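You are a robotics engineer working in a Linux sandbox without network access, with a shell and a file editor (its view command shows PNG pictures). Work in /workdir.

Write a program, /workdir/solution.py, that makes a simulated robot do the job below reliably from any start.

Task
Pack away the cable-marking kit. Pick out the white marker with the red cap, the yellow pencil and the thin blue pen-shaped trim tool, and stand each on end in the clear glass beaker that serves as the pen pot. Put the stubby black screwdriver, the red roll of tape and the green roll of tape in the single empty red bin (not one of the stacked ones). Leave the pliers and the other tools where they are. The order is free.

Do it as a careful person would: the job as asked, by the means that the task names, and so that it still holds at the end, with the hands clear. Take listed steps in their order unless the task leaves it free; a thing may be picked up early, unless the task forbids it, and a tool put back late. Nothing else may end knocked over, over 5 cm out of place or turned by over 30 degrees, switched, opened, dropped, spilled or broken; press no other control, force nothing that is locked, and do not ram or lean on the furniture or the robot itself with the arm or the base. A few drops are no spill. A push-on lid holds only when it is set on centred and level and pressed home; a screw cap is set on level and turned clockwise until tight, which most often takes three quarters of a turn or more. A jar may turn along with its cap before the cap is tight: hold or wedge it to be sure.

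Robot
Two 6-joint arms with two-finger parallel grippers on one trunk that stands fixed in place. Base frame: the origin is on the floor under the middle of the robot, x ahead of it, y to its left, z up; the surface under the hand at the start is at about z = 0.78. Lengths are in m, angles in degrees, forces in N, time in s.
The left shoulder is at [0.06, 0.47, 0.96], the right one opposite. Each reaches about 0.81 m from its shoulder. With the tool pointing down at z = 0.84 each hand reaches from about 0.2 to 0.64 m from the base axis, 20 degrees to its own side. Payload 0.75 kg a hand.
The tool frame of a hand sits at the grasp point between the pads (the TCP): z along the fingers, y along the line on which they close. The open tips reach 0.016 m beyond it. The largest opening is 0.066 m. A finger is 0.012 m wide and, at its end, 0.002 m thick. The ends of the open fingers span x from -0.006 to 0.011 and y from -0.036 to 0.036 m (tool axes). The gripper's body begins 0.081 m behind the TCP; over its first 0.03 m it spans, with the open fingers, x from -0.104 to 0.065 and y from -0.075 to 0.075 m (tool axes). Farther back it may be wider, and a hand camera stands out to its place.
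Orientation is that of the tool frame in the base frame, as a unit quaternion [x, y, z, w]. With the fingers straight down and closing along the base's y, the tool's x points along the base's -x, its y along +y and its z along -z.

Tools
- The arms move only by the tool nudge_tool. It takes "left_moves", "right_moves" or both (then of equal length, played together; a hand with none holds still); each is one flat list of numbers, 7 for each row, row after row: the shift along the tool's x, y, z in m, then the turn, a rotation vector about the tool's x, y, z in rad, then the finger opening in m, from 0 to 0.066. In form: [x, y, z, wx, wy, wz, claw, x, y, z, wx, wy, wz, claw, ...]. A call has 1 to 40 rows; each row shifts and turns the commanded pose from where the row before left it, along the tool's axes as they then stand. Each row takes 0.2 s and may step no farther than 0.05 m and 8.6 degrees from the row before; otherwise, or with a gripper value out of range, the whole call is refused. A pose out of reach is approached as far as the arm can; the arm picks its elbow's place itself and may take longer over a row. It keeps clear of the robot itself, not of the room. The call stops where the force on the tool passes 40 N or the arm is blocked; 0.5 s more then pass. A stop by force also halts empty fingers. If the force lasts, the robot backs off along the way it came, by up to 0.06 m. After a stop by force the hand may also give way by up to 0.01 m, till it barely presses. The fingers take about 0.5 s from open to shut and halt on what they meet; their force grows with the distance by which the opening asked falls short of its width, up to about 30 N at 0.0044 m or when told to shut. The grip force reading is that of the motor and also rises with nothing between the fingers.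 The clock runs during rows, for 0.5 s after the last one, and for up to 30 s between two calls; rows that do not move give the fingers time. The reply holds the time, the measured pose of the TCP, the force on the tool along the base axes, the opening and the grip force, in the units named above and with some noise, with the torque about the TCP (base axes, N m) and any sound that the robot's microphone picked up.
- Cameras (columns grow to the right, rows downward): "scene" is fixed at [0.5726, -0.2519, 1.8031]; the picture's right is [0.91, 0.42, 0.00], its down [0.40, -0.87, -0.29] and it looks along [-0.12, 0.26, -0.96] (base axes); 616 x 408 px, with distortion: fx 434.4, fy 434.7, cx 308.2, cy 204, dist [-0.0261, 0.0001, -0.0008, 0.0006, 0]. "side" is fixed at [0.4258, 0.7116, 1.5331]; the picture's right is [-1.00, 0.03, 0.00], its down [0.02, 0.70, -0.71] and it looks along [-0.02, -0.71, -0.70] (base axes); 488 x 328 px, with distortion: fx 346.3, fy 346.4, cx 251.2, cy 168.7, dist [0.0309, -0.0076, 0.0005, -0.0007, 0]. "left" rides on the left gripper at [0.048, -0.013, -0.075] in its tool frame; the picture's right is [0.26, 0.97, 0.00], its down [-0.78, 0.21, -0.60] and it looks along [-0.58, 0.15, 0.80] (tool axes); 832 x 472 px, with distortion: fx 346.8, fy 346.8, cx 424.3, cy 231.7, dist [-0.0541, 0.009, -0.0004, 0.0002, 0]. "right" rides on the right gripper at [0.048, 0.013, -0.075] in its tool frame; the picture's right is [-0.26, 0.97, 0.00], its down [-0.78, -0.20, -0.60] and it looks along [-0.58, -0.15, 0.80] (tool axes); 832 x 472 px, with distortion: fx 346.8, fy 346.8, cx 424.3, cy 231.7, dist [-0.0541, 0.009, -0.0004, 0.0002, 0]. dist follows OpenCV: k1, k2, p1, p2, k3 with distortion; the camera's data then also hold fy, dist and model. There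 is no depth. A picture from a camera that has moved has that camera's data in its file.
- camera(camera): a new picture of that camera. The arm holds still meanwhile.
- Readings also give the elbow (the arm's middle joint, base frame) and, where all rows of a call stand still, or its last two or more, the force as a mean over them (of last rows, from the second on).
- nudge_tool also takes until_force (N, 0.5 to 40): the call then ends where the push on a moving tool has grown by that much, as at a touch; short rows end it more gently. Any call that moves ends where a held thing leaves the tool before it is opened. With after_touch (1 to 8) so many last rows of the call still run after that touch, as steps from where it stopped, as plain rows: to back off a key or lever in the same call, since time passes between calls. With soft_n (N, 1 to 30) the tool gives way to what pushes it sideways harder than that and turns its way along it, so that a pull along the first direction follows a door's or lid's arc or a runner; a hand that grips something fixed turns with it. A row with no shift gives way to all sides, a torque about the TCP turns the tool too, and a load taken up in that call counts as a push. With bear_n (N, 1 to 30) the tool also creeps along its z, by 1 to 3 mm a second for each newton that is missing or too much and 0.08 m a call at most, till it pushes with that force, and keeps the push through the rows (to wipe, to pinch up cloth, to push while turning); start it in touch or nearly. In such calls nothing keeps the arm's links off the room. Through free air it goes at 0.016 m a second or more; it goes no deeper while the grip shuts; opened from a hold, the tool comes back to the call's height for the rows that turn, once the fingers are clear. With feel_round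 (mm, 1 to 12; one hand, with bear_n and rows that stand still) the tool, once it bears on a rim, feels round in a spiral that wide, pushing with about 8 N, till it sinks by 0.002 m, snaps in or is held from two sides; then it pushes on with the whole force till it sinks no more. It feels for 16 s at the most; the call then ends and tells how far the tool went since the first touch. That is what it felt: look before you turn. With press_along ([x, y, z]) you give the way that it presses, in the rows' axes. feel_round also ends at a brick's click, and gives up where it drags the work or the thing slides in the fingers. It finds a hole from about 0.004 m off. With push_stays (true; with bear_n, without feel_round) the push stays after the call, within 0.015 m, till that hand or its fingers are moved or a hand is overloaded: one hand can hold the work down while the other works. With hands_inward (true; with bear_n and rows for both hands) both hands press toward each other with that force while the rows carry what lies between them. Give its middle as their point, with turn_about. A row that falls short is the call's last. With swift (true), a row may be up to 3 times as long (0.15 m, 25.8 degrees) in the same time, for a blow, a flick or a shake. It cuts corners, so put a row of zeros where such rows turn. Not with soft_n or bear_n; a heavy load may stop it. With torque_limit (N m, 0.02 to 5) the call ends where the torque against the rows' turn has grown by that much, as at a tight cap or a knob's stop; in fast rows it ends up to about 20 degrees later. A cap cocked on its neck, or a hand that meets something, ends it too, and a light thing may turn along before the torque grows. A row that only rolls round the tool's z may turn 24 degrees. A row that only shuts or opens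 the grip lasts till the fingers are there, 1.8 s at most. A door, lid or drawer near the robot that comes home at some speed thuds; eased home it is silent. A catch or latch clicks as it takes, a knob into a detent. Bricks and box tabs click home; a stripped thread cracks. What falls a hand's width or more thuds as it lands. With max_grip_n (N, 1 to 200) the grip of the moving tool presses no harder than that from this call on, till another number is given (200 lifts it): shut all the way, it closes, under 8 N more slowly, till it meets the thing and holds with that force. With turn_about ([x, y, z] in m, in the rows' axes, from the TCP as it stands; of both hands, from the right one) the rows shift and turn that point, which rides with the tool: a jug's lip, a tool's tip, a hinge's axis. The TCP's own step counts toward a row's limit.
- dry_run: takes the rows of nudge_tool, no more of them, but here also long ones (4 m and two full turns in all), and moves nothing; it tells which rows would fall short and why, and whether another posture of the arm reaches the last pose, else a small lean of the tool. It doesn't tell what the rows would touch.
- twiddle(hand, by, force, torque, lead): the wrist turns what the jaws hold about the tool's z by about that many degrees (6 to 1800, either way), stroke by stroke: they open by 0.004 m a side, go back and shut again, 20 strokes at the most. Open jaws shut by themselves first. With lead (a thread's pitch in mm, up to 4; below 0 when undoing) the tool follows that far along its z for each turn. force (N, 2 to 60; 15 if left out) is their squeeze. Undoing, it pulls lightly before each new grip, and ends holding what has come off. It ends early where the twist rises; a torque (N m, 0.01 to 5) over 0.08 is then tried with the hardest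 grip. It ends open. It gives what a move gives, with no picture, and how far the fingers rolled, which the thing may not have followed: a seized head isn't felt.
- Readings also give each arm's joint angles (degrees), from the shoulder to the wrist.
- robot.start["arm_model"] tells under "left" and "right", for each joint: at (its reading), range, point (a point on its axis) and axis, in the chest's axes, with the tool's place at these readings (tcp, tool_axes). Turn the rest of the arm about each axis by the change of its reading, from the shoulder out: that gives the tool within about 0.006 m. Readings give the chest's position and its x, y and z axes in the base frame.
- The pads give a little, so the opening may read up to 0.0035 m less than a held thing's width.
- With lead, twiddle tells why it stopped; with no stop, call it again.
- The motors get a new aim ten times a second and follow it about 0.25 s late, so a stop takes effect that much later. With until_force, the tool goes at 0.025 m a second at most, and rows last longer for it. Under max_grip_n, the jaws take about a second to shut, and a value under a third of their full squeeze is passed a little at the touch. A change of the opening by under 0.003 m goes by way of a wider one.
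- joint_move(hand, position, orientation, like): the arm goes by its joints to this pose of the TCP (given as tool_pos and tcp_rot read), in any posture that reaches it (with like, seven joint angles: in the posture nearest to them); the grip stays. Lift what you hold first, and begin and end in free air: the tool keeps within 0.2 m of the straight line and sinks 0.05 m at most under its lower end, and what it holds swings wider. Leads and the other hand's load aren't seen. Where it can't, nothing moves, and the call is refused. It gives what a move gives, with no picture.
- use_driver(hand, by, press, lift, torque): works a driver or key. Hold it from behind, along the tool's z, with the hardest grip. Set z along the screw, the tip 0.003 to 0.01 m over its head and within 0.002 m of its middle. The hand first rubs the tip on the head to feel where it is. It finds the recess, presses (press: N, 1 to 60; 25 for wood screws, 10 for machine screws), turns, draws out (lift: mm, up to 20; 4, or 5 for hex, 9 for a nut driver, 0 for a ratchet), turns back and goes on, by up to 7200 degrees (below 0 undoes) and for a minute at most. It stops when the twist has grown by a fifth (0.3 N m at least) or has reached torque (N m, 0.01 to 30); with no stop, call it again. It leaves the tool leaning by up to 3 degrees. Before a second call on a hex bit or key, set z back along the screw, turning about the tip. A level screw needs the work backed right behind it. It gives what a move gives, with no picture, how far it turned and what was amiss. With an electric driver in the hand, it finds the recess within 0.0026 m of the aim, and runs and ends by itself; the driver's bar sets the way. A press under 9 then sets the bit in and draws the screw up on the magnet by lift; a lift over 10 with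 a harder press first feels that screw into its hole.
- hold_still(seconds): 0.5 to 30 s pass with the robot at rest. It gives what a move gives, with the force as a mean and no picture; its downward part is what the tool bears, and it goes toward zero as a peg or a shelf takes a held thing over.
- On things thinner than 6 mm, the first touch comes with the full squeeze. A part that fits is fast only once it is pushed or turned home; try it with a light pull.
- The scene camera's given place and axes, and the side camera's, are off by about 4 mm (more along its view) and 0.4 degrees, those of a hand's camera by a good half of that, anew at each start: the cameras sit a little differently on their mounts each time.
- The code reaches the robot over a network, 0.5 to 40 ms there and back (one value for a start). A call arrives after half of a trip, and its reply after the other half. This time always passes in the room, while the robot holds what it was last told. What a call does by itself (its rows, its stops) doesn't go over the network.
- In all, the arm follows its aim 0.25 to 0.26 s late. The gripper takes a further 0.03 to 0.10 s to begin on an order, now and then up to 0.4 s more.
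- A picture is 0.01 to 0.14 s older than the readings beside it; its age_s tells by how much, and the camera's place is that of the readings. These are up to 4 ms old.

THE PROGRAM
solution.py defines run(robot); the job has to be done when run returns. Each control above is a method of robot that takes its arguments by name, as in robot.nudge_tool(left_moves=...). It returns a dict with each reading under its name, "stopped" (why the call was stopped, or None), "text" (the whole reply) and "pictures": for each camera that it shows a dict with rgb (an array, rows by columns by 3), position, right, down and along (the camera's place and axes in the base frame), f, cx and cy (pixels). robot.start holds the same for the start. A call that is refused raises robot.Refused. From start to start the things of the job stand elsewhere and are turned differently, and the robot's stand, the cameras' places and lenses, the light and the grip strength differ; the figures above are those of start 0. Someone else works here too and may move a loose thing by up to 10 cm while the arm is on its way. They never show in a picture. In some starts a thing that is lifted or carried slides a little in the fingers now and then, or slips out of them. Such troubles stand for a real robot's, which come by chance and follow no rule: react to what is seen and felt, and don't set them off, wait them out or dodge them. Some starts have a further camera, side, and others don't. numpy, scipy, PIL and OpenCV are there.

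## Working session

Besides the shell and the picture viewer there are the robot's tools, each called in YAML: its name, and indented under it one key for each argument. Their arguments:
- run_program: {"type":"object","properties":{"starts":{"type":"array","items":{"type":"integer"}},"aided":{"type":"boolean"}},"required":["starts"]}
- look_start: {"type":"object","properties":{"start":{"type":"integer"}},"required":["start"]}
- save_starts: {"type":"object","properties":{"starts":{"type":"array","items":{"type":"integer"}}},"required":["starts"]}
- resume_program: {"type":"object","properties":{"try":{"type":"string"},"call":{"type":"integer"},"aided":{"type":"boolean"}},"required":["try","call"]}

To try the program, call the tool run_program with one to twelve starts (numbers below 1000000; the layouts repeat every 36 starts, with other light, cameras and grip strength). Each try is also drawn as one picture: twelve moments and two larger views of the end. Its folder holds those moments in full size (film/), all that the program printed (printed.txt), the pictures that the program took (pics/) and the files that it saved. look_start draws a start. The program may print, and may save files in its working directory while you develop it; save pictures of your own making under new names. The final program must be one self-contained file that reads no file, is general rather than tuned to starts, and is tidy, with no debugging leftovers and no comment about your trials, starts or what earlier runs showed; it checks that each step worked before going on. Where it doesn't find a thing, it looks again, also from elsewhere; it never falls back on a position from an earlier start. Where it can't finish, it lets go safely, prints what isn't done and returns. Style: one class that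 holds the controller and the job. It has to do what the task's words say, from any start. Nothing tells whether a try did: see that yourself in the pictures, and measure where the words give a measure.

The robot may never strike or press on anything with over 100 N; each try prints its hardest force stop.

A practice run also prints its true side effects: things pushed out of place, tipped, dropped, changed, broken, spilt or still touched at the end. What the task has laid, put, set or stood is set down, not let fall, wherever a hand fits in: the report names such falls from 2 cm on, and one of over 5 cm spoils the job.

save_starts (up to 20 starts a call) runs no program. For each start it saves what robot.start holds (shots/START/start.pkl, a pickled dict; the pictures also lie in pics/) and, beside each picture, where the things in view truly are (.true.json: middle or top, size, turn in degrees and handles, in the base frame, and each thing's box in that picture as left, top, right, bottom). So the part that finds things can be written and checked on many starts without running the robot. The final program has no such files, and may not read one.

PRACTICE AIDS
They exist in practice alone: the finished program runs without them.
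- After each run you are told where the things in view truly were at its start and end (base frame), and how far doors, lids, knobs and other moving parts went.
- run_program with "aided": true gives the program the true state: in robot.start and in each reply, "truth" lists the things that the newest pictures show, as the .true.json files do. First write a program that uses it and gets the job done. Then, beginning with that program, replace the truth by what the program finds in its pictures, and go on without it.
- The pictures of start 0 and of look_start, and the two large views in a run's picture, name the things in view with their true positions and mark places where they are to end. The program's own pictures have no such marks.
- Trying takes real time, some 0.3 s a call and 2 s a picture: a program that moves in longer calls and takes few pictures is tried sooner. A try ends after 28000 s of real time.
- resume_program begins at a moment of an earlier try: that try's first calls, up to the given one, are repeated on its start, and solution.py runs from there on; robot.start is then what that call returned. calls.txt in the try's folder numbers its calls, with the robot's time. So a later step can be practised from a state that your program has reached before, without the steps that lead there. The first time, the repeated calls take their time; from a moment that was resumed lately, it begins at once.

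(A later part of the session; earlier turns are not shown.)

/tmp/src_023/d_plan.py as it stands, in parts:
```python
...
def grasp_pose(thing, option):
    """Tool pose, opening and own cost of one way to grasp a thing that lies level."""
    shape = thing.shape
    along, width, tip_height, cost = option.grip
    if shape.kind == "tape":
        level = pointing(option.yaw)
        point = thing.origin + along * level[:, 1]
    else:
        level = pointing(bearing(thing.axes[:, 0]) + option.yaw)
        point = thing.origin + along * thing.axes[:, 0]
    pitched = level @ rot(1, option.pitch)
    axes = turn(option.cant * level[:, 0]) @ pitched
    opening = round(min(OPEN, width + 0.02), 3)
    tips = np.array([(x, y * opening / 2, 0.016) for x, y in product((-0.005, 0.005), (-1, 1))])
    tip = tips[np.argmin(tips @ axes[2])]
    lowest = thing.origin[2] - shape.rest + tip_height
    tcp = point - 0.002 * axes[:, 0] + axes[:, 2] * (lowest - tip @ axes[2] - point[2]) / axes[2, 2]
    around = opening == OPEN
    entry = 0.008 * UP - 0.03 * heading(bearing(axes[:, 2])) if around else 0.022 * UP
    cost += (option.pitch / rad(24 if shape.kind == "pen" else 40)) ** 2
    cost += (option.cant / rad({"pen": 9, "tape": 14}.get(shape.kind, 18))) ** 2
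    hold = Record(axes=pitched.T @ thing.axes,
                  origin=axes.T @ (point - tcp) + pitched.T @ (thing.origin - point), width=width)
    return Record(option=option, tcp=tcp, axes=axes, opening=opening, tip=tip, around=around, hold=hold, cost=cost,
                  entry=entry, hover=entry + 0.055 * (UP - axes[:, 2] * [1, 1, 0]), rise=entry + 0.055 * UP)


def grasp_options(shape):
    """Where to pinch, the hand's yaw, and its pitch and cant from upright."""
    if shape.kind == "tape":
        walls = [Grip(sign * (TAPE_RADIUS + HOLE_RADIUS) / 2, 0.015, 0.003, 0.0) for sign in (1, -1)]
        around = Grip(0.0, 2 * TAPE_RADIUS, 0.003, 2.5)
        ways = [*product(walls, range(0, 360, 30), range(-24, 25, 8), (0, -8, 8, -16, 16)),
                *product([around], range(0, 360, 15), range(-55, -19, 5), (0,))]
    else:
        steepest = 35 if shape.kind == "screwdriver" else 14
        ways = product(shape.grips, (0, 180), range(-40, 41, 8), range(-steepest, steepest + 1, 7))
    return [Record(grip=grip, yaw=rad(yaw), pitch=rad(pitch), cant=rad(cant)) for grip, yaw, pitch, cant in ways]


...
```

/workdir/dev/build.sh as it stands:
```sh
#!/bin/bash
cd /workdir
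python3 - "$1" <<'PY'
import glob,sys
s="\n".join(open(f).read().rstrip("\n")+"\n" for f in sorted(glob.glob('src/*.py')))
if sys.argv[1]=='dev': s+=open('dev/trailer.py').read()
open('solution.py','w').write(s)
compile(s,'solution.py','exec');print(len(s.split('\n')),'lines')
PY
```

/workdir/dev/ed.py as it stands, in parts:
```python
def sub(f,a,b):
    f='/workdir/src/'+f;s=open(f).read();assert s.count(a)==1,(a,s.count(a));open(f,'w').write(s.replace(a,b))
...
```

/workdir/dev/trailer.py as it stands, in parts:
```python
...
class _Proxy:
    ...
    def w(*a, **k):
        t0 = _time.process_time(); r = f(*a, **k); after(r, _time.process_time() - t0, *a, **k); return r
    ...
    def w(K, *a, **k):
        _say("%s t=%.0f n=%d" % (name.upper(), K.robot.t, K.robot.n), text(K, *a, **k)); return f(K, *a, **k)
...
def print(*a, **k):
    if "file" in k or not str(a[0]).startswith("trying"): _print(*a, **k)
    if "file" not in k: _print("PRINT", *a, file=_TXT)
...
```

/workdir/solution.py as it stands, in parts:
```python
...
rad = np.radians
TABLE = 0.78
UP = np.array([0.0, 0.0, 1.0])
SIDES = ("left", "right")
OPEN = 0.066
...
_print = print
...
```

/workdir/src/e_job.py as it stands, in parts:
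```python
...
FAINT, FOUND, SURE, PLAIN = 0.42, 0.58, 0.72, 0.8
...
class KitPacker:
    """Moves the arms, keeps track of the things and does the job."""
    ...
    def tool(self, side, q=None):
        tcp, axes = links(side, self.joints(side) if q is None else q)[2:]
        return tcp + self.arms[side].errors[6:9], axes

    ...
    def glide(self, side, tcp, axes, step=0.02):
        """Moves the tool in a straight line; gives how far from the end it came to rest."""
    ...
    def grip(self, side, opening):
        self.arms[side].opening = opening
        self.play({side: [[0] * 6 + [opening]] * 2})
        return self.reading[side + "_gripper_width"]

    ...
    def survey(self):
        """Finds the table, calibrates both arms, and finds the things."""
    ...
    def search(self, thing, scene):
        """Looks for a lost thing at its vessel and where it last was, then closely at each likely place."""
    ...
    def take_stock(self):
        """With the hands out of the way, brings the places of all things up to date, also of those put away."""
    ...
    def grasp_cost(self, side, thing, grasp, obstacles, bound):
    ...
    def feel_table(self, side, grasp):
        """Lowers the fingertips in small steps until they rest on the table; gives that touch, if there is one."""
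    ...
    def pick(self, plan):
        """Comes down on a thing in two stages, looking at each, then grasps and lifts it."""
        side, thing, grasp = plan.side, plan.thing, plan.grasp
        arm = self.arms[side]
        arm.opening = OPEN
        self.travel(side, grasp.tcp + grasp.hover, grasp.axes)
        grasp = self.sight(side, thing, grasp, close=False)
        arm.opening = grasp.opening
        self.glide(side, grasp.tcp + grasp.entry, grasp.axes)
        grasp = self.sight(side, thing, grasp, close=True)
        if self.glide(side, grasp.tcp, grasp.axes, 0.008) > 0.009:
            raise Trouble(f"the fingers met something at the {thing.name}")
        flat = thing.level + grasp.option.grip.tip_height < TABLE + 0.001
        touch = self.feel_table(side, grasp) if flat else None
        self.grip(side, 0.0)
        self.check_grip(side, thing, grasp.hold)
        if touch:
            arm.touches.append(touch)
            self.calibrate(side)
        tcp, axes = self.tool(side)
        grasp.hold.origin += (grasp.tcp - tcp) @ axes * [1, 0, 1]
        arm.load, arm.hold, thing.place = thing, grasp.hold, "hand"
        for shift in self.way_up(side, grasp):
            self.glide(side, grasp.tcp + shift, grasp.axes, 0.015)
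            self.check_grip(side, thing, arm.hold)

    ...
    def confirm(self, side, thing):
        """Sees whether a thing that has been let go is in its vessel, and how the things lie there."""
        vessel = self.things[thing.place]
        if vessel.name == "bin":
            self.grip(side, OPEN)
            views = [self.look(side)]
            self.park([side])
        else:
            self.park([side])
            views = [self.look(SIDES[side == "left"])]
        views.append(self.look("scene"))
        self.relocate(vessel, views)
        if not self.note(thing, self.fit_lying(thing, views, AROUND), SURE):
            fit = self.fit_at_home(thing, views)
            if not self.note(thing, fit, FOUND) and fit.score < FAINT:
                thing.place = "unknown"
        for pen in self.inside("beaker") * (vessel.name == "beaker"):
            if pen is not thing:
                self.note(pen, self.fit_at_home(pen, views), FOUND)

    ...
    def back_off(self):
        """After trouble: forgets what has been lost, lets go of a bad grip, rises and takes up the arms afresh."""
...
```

```bash
cd /workdir; grep -nE "PRINT|STOP|SEARCH|PICK|DRAG|plan|LAY|SOUND|END|trim" runs/031_start1046/log.txt | cut -c1-170 | head -50; grep -c "" /dev/null; for r in runs/031_*; do echo $r $(grep -E "PRINT|STOP|SEARCH|DRAG" $r/log.txt | cut -c1-70 | tr '\n' ';'); done
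```

```text
12:   table trim tool table 1 0.55 0.90 sh 1.00 [377.5  17.  783. ] yaw 177  0.7s
21:   table trim tool table 1 0.012 0.90 sh 1.00 [377.5  17.  783. ] yaw 177  0.2s
25:  plan green tape bin left 0.5+3.2 w15 p-8 c8 [-7.000e-03  4.200e-02  4.509e+00  3.980e-01  2.380e-01  2.000e-03] 12.3s
26:PICK t=36 n=14 green tape left > bin
59:   table trim tool table 1 0.012 0.90 sh 1.00 [377.5  17.  783. ] yaw 177  0.2s
63:  plan red tape bin right 0.5+0.1 w15 p0 c8 [ 1.000e-03 -5.000e-02  1.391e+00  0.000e+00  0.000e+00  2.000e-03] 7.0s
64:PICK t=91 n=34 red tape right > bin
97:   table trim tool table 1 0.012 0.90 sh 1.00 [377.5  17.  783. ] yaw 177  0.2s
101:  plan screwdriver bin right 1.0+1.3 w6 p0 c0 [-0.000e+00 -5.000e-02  9.208e+00 -3.200e-02  1.290e-01  3.000e-03] 9.1s
102:PICK t=139 n=54 screwdriver right > bin
135:   table trim tool table 1 0.012 0.90 sh 1.00 [377.5  17.  783. ] yaw 177  0.2s
139:  plan trim tool beaker left 0.2+0.7 w7 p0 c0 [-0.701  0.15  -0.019  0.     0.009] 4.7s
140:PICK t=186 n=74 trim tool left > beaker
143:   table trim tool table 1 0.012 False 0.97 sh 0.53 [375.3  16.9 783. ] yaw 179  0.3s
146:   table trim tool table 1 0.012 True 0.47 sh 0.49 [330.6  -7.8 783. ] yaw -176  0.2s
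147:PRINT trying again: the trim tool is not where it was
154:   table trim tool table 1 0.012 0.79 sh 1.00 [452.5 -21.7 783. ] yaw 178  0.2s
158:  plan trim tool beaker left 12.3+6.3 w7 p16 c-14 [-0.86   0.316 -0.02  -0.     0.023] 4.6s
159:  plan trim tool table left 6.5+0.1 w7 p-24 c14 [0.538 0.22  2.656 0.   ] 1.6s
160:  plan trim tool beaker left 0.1+0.9 w7 p-8 c0 [ 0.085  0.225 -0.005 -0.011  0.007] 3.4s
161:PICK t=216 n=85 trim tool left > table
164:   table trim tool table 1 0.012 False 0.87 sh 0.47 [457.  -20.5 783. ] yaw 178  0.3s
167:   table trim tool table 1 0.012 True 0.97 sh 0.50 [459.  -20.6 783. ] yaw 178  0.2s
174:PRINT trying again: the trim tool is not between the fingers
181:   table trim tool table 1 0.012 0.89 sh 1.00 [454.7 -27.3 783. ] yaw 176  0.2s
185:  plan trim tool beaker left 40.1+5.7 w7 p-24 c14 [-1.301e+00  3.200e-02 -2.000e-02 -1.000e-03  2.100e-02] 2.5s
186:  plan trim tool table left 40.1+0.1 w7 p-24 c14 [0.537 0.22  2.656 0.   ] 1.9s
187:  plan trim tool beaker left 0.1+0.9 w7 p-8 c0 [ 0.085  0.25  -0.01  -0.014  0.006] 3.5s
188:  plan pencil beaker left 0.0+0.7 w7 p0 c0 [-0.701  0.15  -0.019  0.     0.009] 4.4s
189:PICK t=257 n=102 pencil left > beaker
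230:   table trim tool table 1 0.012 0.91 sh 1.00 [454.3 -27.4 783. ] yaw 176  0.2s
234:  plan trim tool beaker none
235:  plan trim tool table none
236:  plan marker beaker left 0.1+2.3 w18 p0 c0 [-0.738  0.15  -0.008  0.014  0.007] 12.0s
237:PICK t=333 n=128 marker left > beaker
276:   table trim tool table 1 0.012 0.90 sh 1.00 [454.6 -27.4 783. ] yaw 175  0.2s
280:  plan trim tool beaker none
281:  plan trim tool table none
282:PRINT not done: the trim tool is not in the beaker
285:END t=408 cpu=167
0
runs/031_start1016 PRINT trying again: the green tape is not where it was;
runs/031_start1022
runs/031_start1027 PRINT trying again: the marker is not between the fingers;PRINT trying again: the marker is not between the fingers;
runs/031_start1029 SEARCH t=45 n=14 screwdriver; STOP 90 stopped in row 10 (right hand): the held thing left the too;PRINT trying again: stopped in row 10 (right hand): the held thing lef;PRINT trying again: the marker is not where it was;
runs/031_start1033 SEARCH t=44 n=14 screwdriver;PRINT trying again: the bin is not where it was;
runs/031_start1046 PRINT trying again: the trim tool is not where it was;PRINT trying again: the trim tool is not between the fingers;PRINT not done: the trim tool is not in the beaker;
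runs/031_start1060 STOP 62 stopped in row 7 (right hand): the held thing left the tool;PRINT trying again: stopped in row 7 (right hand): the held thing left;PRINT trying again: the marker is not between the fingers;
runs/031_start1063
runs/031_start1103 SEARCH t=39 n=14 pencil;PRINT trying again: the green tape is not where it was;
runs/031_start1130
runs/031_start1137 SEARCH t=48 n=14 screwdriver;PRINT trying again: the bin is not where it was;PRINT trying again: the trim tool is not between the fingers;PRINT trying again: the trim tool is not between the fingers;
runs/031_start176 SEARCH t=42 n=14 screwdriver;PRINT trying again: the arm fell short;
```

View /workdir/runs/031_start1046/film.png

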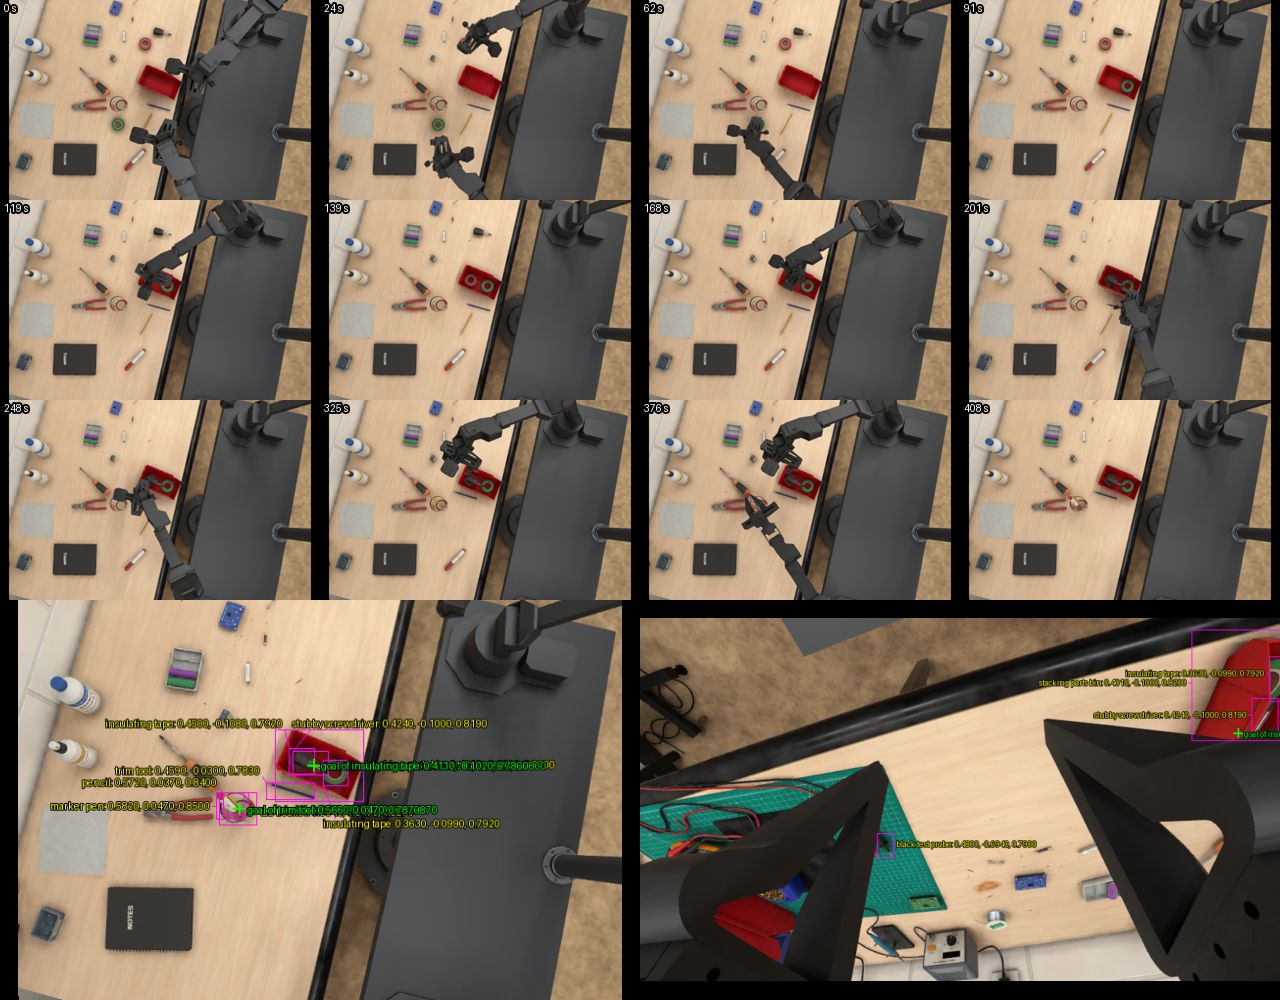

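```bash
cd /workdir/dev; cat > misses.py <<'E'
import glob,re,collections,sys
tab=collections.defaultdict(lambda:[0,0])
for d in sorted(glob.glob('/workdir/runs/0*')):
    if int(d.split('/')[-1][:3])<int(sys.argv[1]):continue
    try:L=open(d+'/log.txt').read().split('\n')
    except:continue
    for i,l in enumerate(L):
        if not l.startswith('PICK'):continue
        name,side=l.split(' ',3)[3].split(' >')[0].rsplit(' ',1);goal=l.split('> ')[1]
        P=[x for x in L[max(0,i-9):i] if x.startswith('  plan %s %s %s'%(name,goal,side))]
        if not P:continue
        m=re.search(r'w(\d+) p(-?\d+) c(-?\d+)',P[0]);w,p,c=map(int,m.groups())
        j=next(k for k in range(i+1,len(L)) if re.match('PUT|BACK',L[k]));blk=L[i:j]
        g=[x for x in blk if x.startswith('   grip')]
        if not g:continue
        miss=any('not between' in x for x in blk)
        tab[w,abs(c)][0]+=1;tab[w,abs(c)][1]+=miss
        if miss:print(d[14:],name,side,'p',p,'c',c,'|',g[0][:40],'|',[x.strip() for x in blk if 'touch' in x],'grain',[x.split()[3] for x in blk if 'grain' in x],'lifted' if any('way' in x for x in blk) else '')
for k in sorted(tab):print(k,tab[k])
E
python3 misses.py 15; sed -n 161,174p ../runs/031_start1046/log.txt; grep -B14 "not between" ../runs/031_start1027/log.txt | cut -c1-130
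```

```text
015_start76 pencil left p 8 c 0 |    grip 116 l 0.0 -> 0.0 25.6 F [4.9, -0 | [] grain ['0.83', '0.71'] 
016_start118 screwdriver right p 0 c 0 |    grip 86 r 0.0 -> 0.0322 33.3 F [0.2,  | [] grain ['0.79', '0.76'] 
016_start123 pencil left p 8 c 0 |    grip 118 l 0.0 -> 0.0057 25.2 F [-4.0 | [] grain ['NONE', 'NONE'] 
018_start138 trim tool left p 8 c 0 |    grip 81 l 0.0 -> 0.0055 29.2 F [2.1,  | [] grain ['0.76', 'NONE'] lifted
018_start148 trim tool left p 8 c -7 |    grip 83 l 0.0 -> 0.0 23.1 F [10.9, -1 | [] grain ['0.78', '0.70'] 
018_start148 pencil left p 0 c 0 |    grip 121 l 0.0 -> 0.0 22.7 F [-0.4, 0 | [] grain ['0.85', '0.74'] 
019_start155 screwdriver right p -8 c 0 |    grip 333 r 0.0 -> 0.0002 21.5 F [-6.3 | [] grain ['0.82', '0.83'] 
019_start157 green tape left p -16 c -16 |    grip 20 l 0.0 -> 0.0137 29.8 F [-16.3 | [] grain ['0.85', '0.76'] lifted
022_start158 pencil left p 8 c -7 |    grip 142 l 0.0 -> 0.0052 22.2 F [2.1, | ['touch left -0.1 w7'] grain ['0.70', 'NONE'] lifted
022_start167 trim tool left p 8 c 7 |    grip 106 l 0.0 -> 0.0 22.1 F [-1.5, 1 | ['touch left 2.4 w7'] grain ['0.73', 'NONE'] 
023_start170 trim tool left p 0 c -7 |    grip 114 l 0.0 -> 0.0 19.9 F [-0.8, 2 | ['touch left 4.3 w7'] grain ['0.79', '0.72'] 
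023_start174 trim tool left p 8 c 0 |    grip 84 l 0.0 -> 0.006 23.3 F [5.9, - | ['touch left -0.3 w7'] grain ['0.77', 'NONE'] lifted
023_start176 pencil left p 40 c 14 |    grip 118 l 0.0 -> 0.0 22.4 F [3.7, -0 | ['touch left -2.9 w7'] grain ['NONE', 'NONE'] 
023_start176 pencil left p -16 c -14 |    grip 134 l 0.0 -> 0.0 25.0 F [-5.9, 3 | ['touch left -0.1 w7'] grain ['NONE', 'NONE'] 
031_start1027 marker left p 0 c 0 |    grip 151 l 0.0 -> 0.0189 33.2 F [6.7, | [] grain ['0.77', 'NONE'] lifted
031_start1027 marker left p 0 c 0 |    grip 165 l 0.0 -> 0.0158 33.3 F [4.1, | [] grain ['0.83', '0.75'] lifted
031_start1046 trim tool left p -24 c 14 |    grip 95 l 0.0 -> 0.0 25.7 F [-9.6, 12 | ['touch left 3.0 w7'] grain ['0.69', 'NONE'] 
031_start1060 marker left p 0 c 0 |    grip 151 l 0.0 -> 0.0158 20.0 F [-1.5 | [] grain ['0.74', 'NONE'] lifted
031_start1137 trim tool right p 0 c -14 |    grip 121 r 0.0 -> 0.0002 21.8 F [-6.3 | ['touch right 0.4 w7'] grain ['0.80', '0.74'] 
031_start1137 trim tool right p -8 c 14 |    grip 137 r 0.0 -> 0.0002 21.0 F [-6.3 | ['touch right 1.8 w7'] grain ['0.81', '0.76'] 
(6, 0) [43, 1]
(6, 7) [4, 0]
(6, 14) [2, 0]
(7, 0) [192, 5]
(7, 7) [16, 4]
(7, 14) [6, 5]
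(15, 0) [31, 0]
(15, 8) [164, 0]
(15, 16) [32, 1]
(18, 0) [80, 2]
(18, 7) [1, 0]
(20, 0) [21, 1]
(34, 0) [61, 1]
(34, 7) [3, 0]
(62, 0) [15, 0]
PICK t=216 n=85 trim tool left > table
   glide 86 l to [462.9  -5.6 877.2] off [-0.6  0.6 -0.3] 0.3 deg Fz 1.1 w 0.0659 
   grain 87 False 0.69 shift [ 0.4 -0.4 -1.1] 0.3s
   table trim tool table 1 0.012 False 0.87 sh 0.47 [457.  -20.5 783. ] yaw 178  0.3s
   glide 88 l to [489.4 -17.5 822.2] off [-1.   0.9 -0.5] 0.3 deg Fz 1.9 w 0.0268 
   grain 89 False NONE 0.4s
   table trim tool table 1 0.012 True 0.97 sh 0.50 [459.  -20.6 783. ] yaw 178  0.2s
   glide 90 l to [491.5 -17.6 800.2] off [0.4 0.6 2.3] 0.2 deg Fz 5.0 w 0.0268 
   glide 91 l to [491.5 -17.6 797.7] off [ 0.5 -0.1  3.5] 0.2 deg Fz 6.4 w 0.0269 
   glide 93 l to [491.5 -17.6 795.2] off [ 2.1 -0.9  6.7] 0.8 deg Fz 9.4 w 0.0266 
   relax 94 [493.5 -18.8 802.4] [-12.5, 16.0, -2.2] 0.0
   touch left 3.0 w7
   grip 95 l 0.0 -> 0.0 25.7 F [-9.6, 12.4, -0.3]
PRINT trying again: the trim tool is not between the fingers
   table green tape table 1 0.55 0.20 sh 1.00 [510.5 -10.5 789.5] yaw 0  0.0s
   table screwdriver table 1 0.55 0.59 sh 1.00 [593.2 228.2 796.5] yaw -6  0.6s
  plan marker beaker left 0.4+3.5 w20 p0 c0 [ 0.423  0.175 -0.008  0.013  0.007] 12.7s
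PICK t=382 n=145 marker left > beaker
   glide 146 l to [478.7 240.3 876. ] off [1.  1.3 0.3] 0.3 deg Fz 0.3 w 0.0659 
   grain 147 False 0.77 shift [-0.4 -0.9  0.2] 0.2s
   table marker table 1 0.012 False 0.97 sh 0.76 [491.8 287.3 789. ] yaw -106  0.4s
   glide 148 l to [477.8 239.3 821. ] off [-0.  -0.8  0.2] 0.3 deg Fz 6.0 w 0.04 
   grain 149 False NONE 0.4s
   table marker table 1 0.012 True 0.97 sh 0.76 [492.1 286.8 789. ] yaw -107  0.2s
   glide 150 l to [477.7 238.9 799. ] off [ 0.8  0.6 -0.8] 0.2 deg Fz 5.1 w 0.04 
   grip 151 l 0.0 -> 0.0189 33.2 F [6.7, -3.4, 6.6]
   way [ 0.  0. 77.] edge gap 225.7
   glide 152 l to [477.7 238.9 876. ] off [ 0.2 -1.3  0.8] 0.5 deg Fz -7.8 w 0.0 HOLD 
PRINT trying again: the marker is not between the fingers
--
   table green tape table 1 0.55 0.20 sh 1.00 [510.5 -10.5 789.5] yaw 0  0.0s
   table screwdriver table 1 0.55 0.59 sh 1.00 [593.2 228.2 796.5] yaw -6  0.4s
  plan marker beaker left 0.2+3.5 w18 p0 c0 [ 0.411  0.179 -0.008  0.014  0.008] 12.5s
PICK t=420 n=159 marker left > beaker
   glide 160 l to [503.9 313.4 876. ] off [ 1.9  0.6 -0.6] 0.2 deg Fz 0.8 w 0.0655 
   grain 161 False 0.83 shift [-0.5  0.3  1. ] 0.4s
   table marker table 1 0.012 False 0.98 sh 1.00 [491.3 267.1 789. ] yaw -107  0.4s
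   glide 162 l to [504.6 311.2 821. ] off [ 0.4 -1.1 -0.8] 0.2 deg Fz 5.0 w 0.0384 
   grain 163 False 0.75 shift [-0.5 -1.  -0.9] 0.2s
   table marker table 1 0.012 True 0.96 sh 1.00 [490.9 266.7 789. ] yaw -106  0.2s
   glide 164 l to [504.  310.8 799. ] off [ 0.7 -0.5  0.1] 0.2 deg Fz 5.2 w 0.0384 
   grip 165 l 0.0 -> 0.0158 33.3 F [4.1, -0.7, 6.5]
   way [ 0.  0. 77.] edge gap 224.6
   glide 166 l to [504.  310.8 876. ] off [-0.  -0.5  0.4] 0.3 deg Fz -8.1 w 0.0001 HOLD 
PRINT trying again: the marker is not between the fingers
```

```bash
cd /workdir/dev; cp -r ../src /tmp/src_031; python3 - <<'E'
from ed import *
sub('d_plan.py','''    opening = round(min(OPEN, width + 0.02), 3)
''','''    snug = bool(option.cant) and shape.kind != "tape"
    opening = round(min(OPEN, width + (0.011 if snug else 0.02)), 3)
''')
sub('d_plan.py','''    lowest = thing.origin[2] - shape.rest + tip_height
''','''    lowest = thing.origin[2] - shape.rest + max(0.0, tip_height - snug * abs(np.sin(option.cant)) * opening / 2)
''')
sub('d_plan.py','''    return Record(option=option, tcp=tcp, axes=axes, opening=opening, tip=tip, around=around, hold=hold, cost=cost,
                  entry=entry, hover=entry + 0.055 * (UP - axes[:, 2] * [1, 1, 0]), rise=entry + 0.055 * UP)''',
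'''    return Record(option=option, tcp=tcp, axes=axes, opening=opening, tip=tip, hold=hold, cost=cost,
                  around=around, flat=lowest < TABLE + 0.001,
                  entry=entry, hover=entry + 0.055 * (UP - axes[:, 2] * [1, 1, 0]), rise=entry + 0.055 * UP)''')
sub('d_plan.py','''steepest = 35 if shape.kind == "screwdriver" else 14''','''steepest = 35 if shape.kind == "screwdriver" else 28''')
sub('e_job.py','''        flat = thing.level + grasp.option.grip.tip_height < TABLE + 0.001
        touch = self.feel_table(side, grasp) if flat else None
        self.grip(side, 0.0)
''','''        touch = self.feel_table(side, grasp) if grasp.flat else None
        if touch and grasp.option.cant:
            # Canted fingers rise off the table as they close, so they are set down again when nearly shut.
            self.grip(side, grasp.hold.width + 0.004)
            self.glide(side, self.tool(side)[0] - 0.003 * UP, grasp.axes)
        self.grip(side, 0.0)
''')
E
cat > exp_cant.py <<'E'

_all_options = grasp_options
def _work(K):
    K.survey()
    for cant, names in ((14, "pencil,trim tool"), (-14, "pencil,trim tool"), (21, "pencil,trim tool,marker,screwdriver"), (-21, "pencil,trim tool"), (28, "pencil,trim tool,marker"), (-28, "pencil,trim tool"), (35, "screwdriver")):
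        for name in names.split(","):
            thing = K.things[name]
            globals()["grasp_options"] = lambda shape: [o for o in _all_options(shape) if abs(o.cant - rad(cant)) < .01 and abs(o.pitch) < rad(17) and (name != "screwdriver" or o.grip.width > .02)]
            try:
                K.take_stock()
                if thing.place != "table": continue
                obstacles = K.obstacles(name)
                cost, side, grasp = min(((K.grasp_cost(side, thing, g, obstacles, 99) - g.cost, side, g) for side in SIDES for g in [grasp_pose(thing, o) for o in grasp_options(thing.shape)]), key=lambda c: c[0])
                if cost > 10: _print(name, cant, "skip"); continue
                before = thing.origin.copy()
                K.pick(Record(side=side, thing=thing, grasp=grasp, release=Record(goal="table")))
                w = K.reading[side + "_gripper_width"]
                K.glide(side, grasp.tcp + 0.02 * UP, grasp.axes); K.glide(side, grasp.tcp + 0.001 * UP, grasp.axes, 0.008)
                K.arms[side].load = None; thing.place = "table"
                K.grip(side, grasp.opening); K.glide(side, grasp.tcp + 0.08 * UP, grasp.axes)
                _print(name, cant, "ok", w)
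            except Trouble as t:
                _print(name, cant, "FAIL", str(t)[-40:]); K.back_off()
KitPacker.work = _work
E
cd ..; cp solution.py /tmp/solution_031.py; dev/build.sh dev; cat dev/exp_cant.py >> solution.py
```

```text
1870 lines
```

run_program:
  starts: [171,175]
  aided: true

```text
start 171: the program ran to its end; ended at 538 s after 304 calls; force stops 0; side effects: none; picture: runs/032_start171/film.png
truly, at the start (base frame, m): marker pen middle [0.376, 0.203, 0.789], turned 172.0 degrees; lab beaker middle [0.474, 0.012, 0.827], turned -144.0 degrees; pencil middle [0.29, -0.002, 0.783], turned -67.0 degrees; trim tool middle [0.326, 0.057, 0.783], turned 97.0 degrees; stubby screwdriver middle [0.46, -0.378, 0.796], turned -120.0 degrees; stacking parts bin middle [0.33, -0.162, 0.82], turned 96.0 degrees; insulating tape middle [0.517, -0.181, 0.789], turned -70.0 degrees; insulating tape middle [0.659, 0.146, 0.789], turned -81.0 degrees
truly, at the end (base frame, m): marker pen middle [0.373, 0.205, 0.789], turned 170.0 degrees; lab beaker middle [0.474, 0.012, 0.827], turned -144.0 degrees; pencil middle [0.288, 0.005, 0.783], turned -66.0 degrees; trim tool middle [0.306, 0.058, 0.783], turned 96.0 degrees; stubby screwdriver middle [0.452, -0.377, 0.796], turned -132.0 degrees; stacking parts bin middle [0.33, -0.162, 0.82], turned 96.0 degrees; insulating tape middle [0.517, -0.181, 0.789], turned -70.0 degrees; insulating tape middle [0.659, 0.146, 0.789], turned -81.0 degrees; power resistor middle [0.59, -0.35, 0.785], turned -75.0 degrees; blackened fuse middle [0.57, -0.45, 0.783], turned 10.0 degrees; nine volt battery middle [0.61, -0.22, 0.804], turned -102.0 degrees; glass fuse middle [0.58,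 -0.55, 0.783], turned -20.0 degrees; circuit board middle [0.67, -0.49, 0.787], turned -96.0 degrees; lithium cell middle [0.749, -0.308, 0.794], turned -86.0 degrees; cell tray middle [0.75, -0.32, 0.788], turned -86.0 degrees; lithium cell middle [0.747, -0.283, 0.794], turned -86.0 degrees
pencil 14 ok 0.0057
trim tool 14 ok 0.0051
pencil -14 ok 0.0048
trim tool -14 ok 0.005
pencil 21 ok 0.0048
trim tool 21 ok 0.0049
marker 21 ok 0.0177
screwdriver 21 ok 0.0358
pencil -21 ok 0.0052
trim tool -21 ok 0.0052
pencil 28 FAIL the arm fell short
trim tool 28 ok 0.0051
marker 28 ok 0.017
pencil -28 ok 0.0053
trim tool -28 ok 0.0049
screwdriver 35 ok 0.0359

start 175: the program ran to its end; ended at 525 s after 296 calls; force stops 0; side effects: none; picture: runs/032_start175/film.png
truly, at the start (base frame, m): marker pen middle [0.441, 0.356, 0.789], turned 127.0 degrees; lab beaker middle [0.461, 0.132, 0.827], turned 82.0 degrees; pencil middle [0.281, 0.27, 0.783], turned 109.0 degrees; trim tool middle [0.295, 0.007, 0.783], turned 162.0 degrees; stubby screwdriver middle [0.375, -0.298, 0.796], turned -72.0 degrees; stacking parts bin middle [0.447, -0.057, 0.82], turned -113.0 degrees; insulating tape middle [0.515, -0.203, 0.789], turned 5.0 degrees; insulating tape middle [0.558, 0.232, 0.789], turned 70.0 degrees; pliers middle [0.673, 0.128, 0.788], turned 18.0 degrees; nine volt battery middle [0.61, -0.12, 0.804], turned -102.0 degrees
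truly, at the end (base frame, m): marker pen middle [0.435, 0.36, 0.789], turned 127.0 degrees; lab beaker middle [0.461, 0.132, 0.827], turned 82.0 degrees; pencil middle [0.322, 0.182, 0.783], turned 114.0 degrees; trim tool middle [0.28, -0.012, 0.783], turned 162.0 degrees; stubby screwdriver middle [0.368, -0.304, 0.796], turned -86.0 degrees; stacking parts bin middle [0.447, -0.057, 0.82], turned -113.0 degrees; insulating tape middle [0.515, -0.203, 0.789], turned 5.0 degrees; insulating tape middle [0.558, 0.232, 0.789], turned 70.0 degrees; blackened fuse middle [0.57, -0.35, 0.783], turned 10.0 degrees; power resistor middle [0.59, -0.25, 0.785], turned -75.0 degrees; nine volt battery middle [0.61, -0.12, 0.804], turned -102.0 degrees; circuit board middle [0.67, -0.39, 0.787], turned -96.0 degrees; lithium cell middle [0.749, -0.208, 0.794], turned -86.0 degrees; cell tray middle [0.75, -0.22, 0.788], turned -86.0 degrees; lithium cell middle [0.747, -0.183, 0.794], turned -86.0 degrees; cross screwdriver middle [0.68, 0.01, 0.795], turned -28.0 degrees
pencil 14 FAIL the pencil is not where it was
trim tool 14 ok 0.0049
pencil -14 ok 0.005
trim tool -14 ok 0.0054
pencil 21 ok 0.0052
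trim tool 21 ok 0.005
marker 21 ok 0.0172
screwdriver 21 ok 0.0353
pencil -21 ok 0.0052
trim tool -21 ok 0.005
pencil 28 FAIL the pencil is not between the fingers
trim tool 28 ok 0.0047
marker 28 ok 0.0165
pencil -28 ok 0.0051
trim tool -28 FAIL the arm fell short
screwdriver 35 ok 0.036
```

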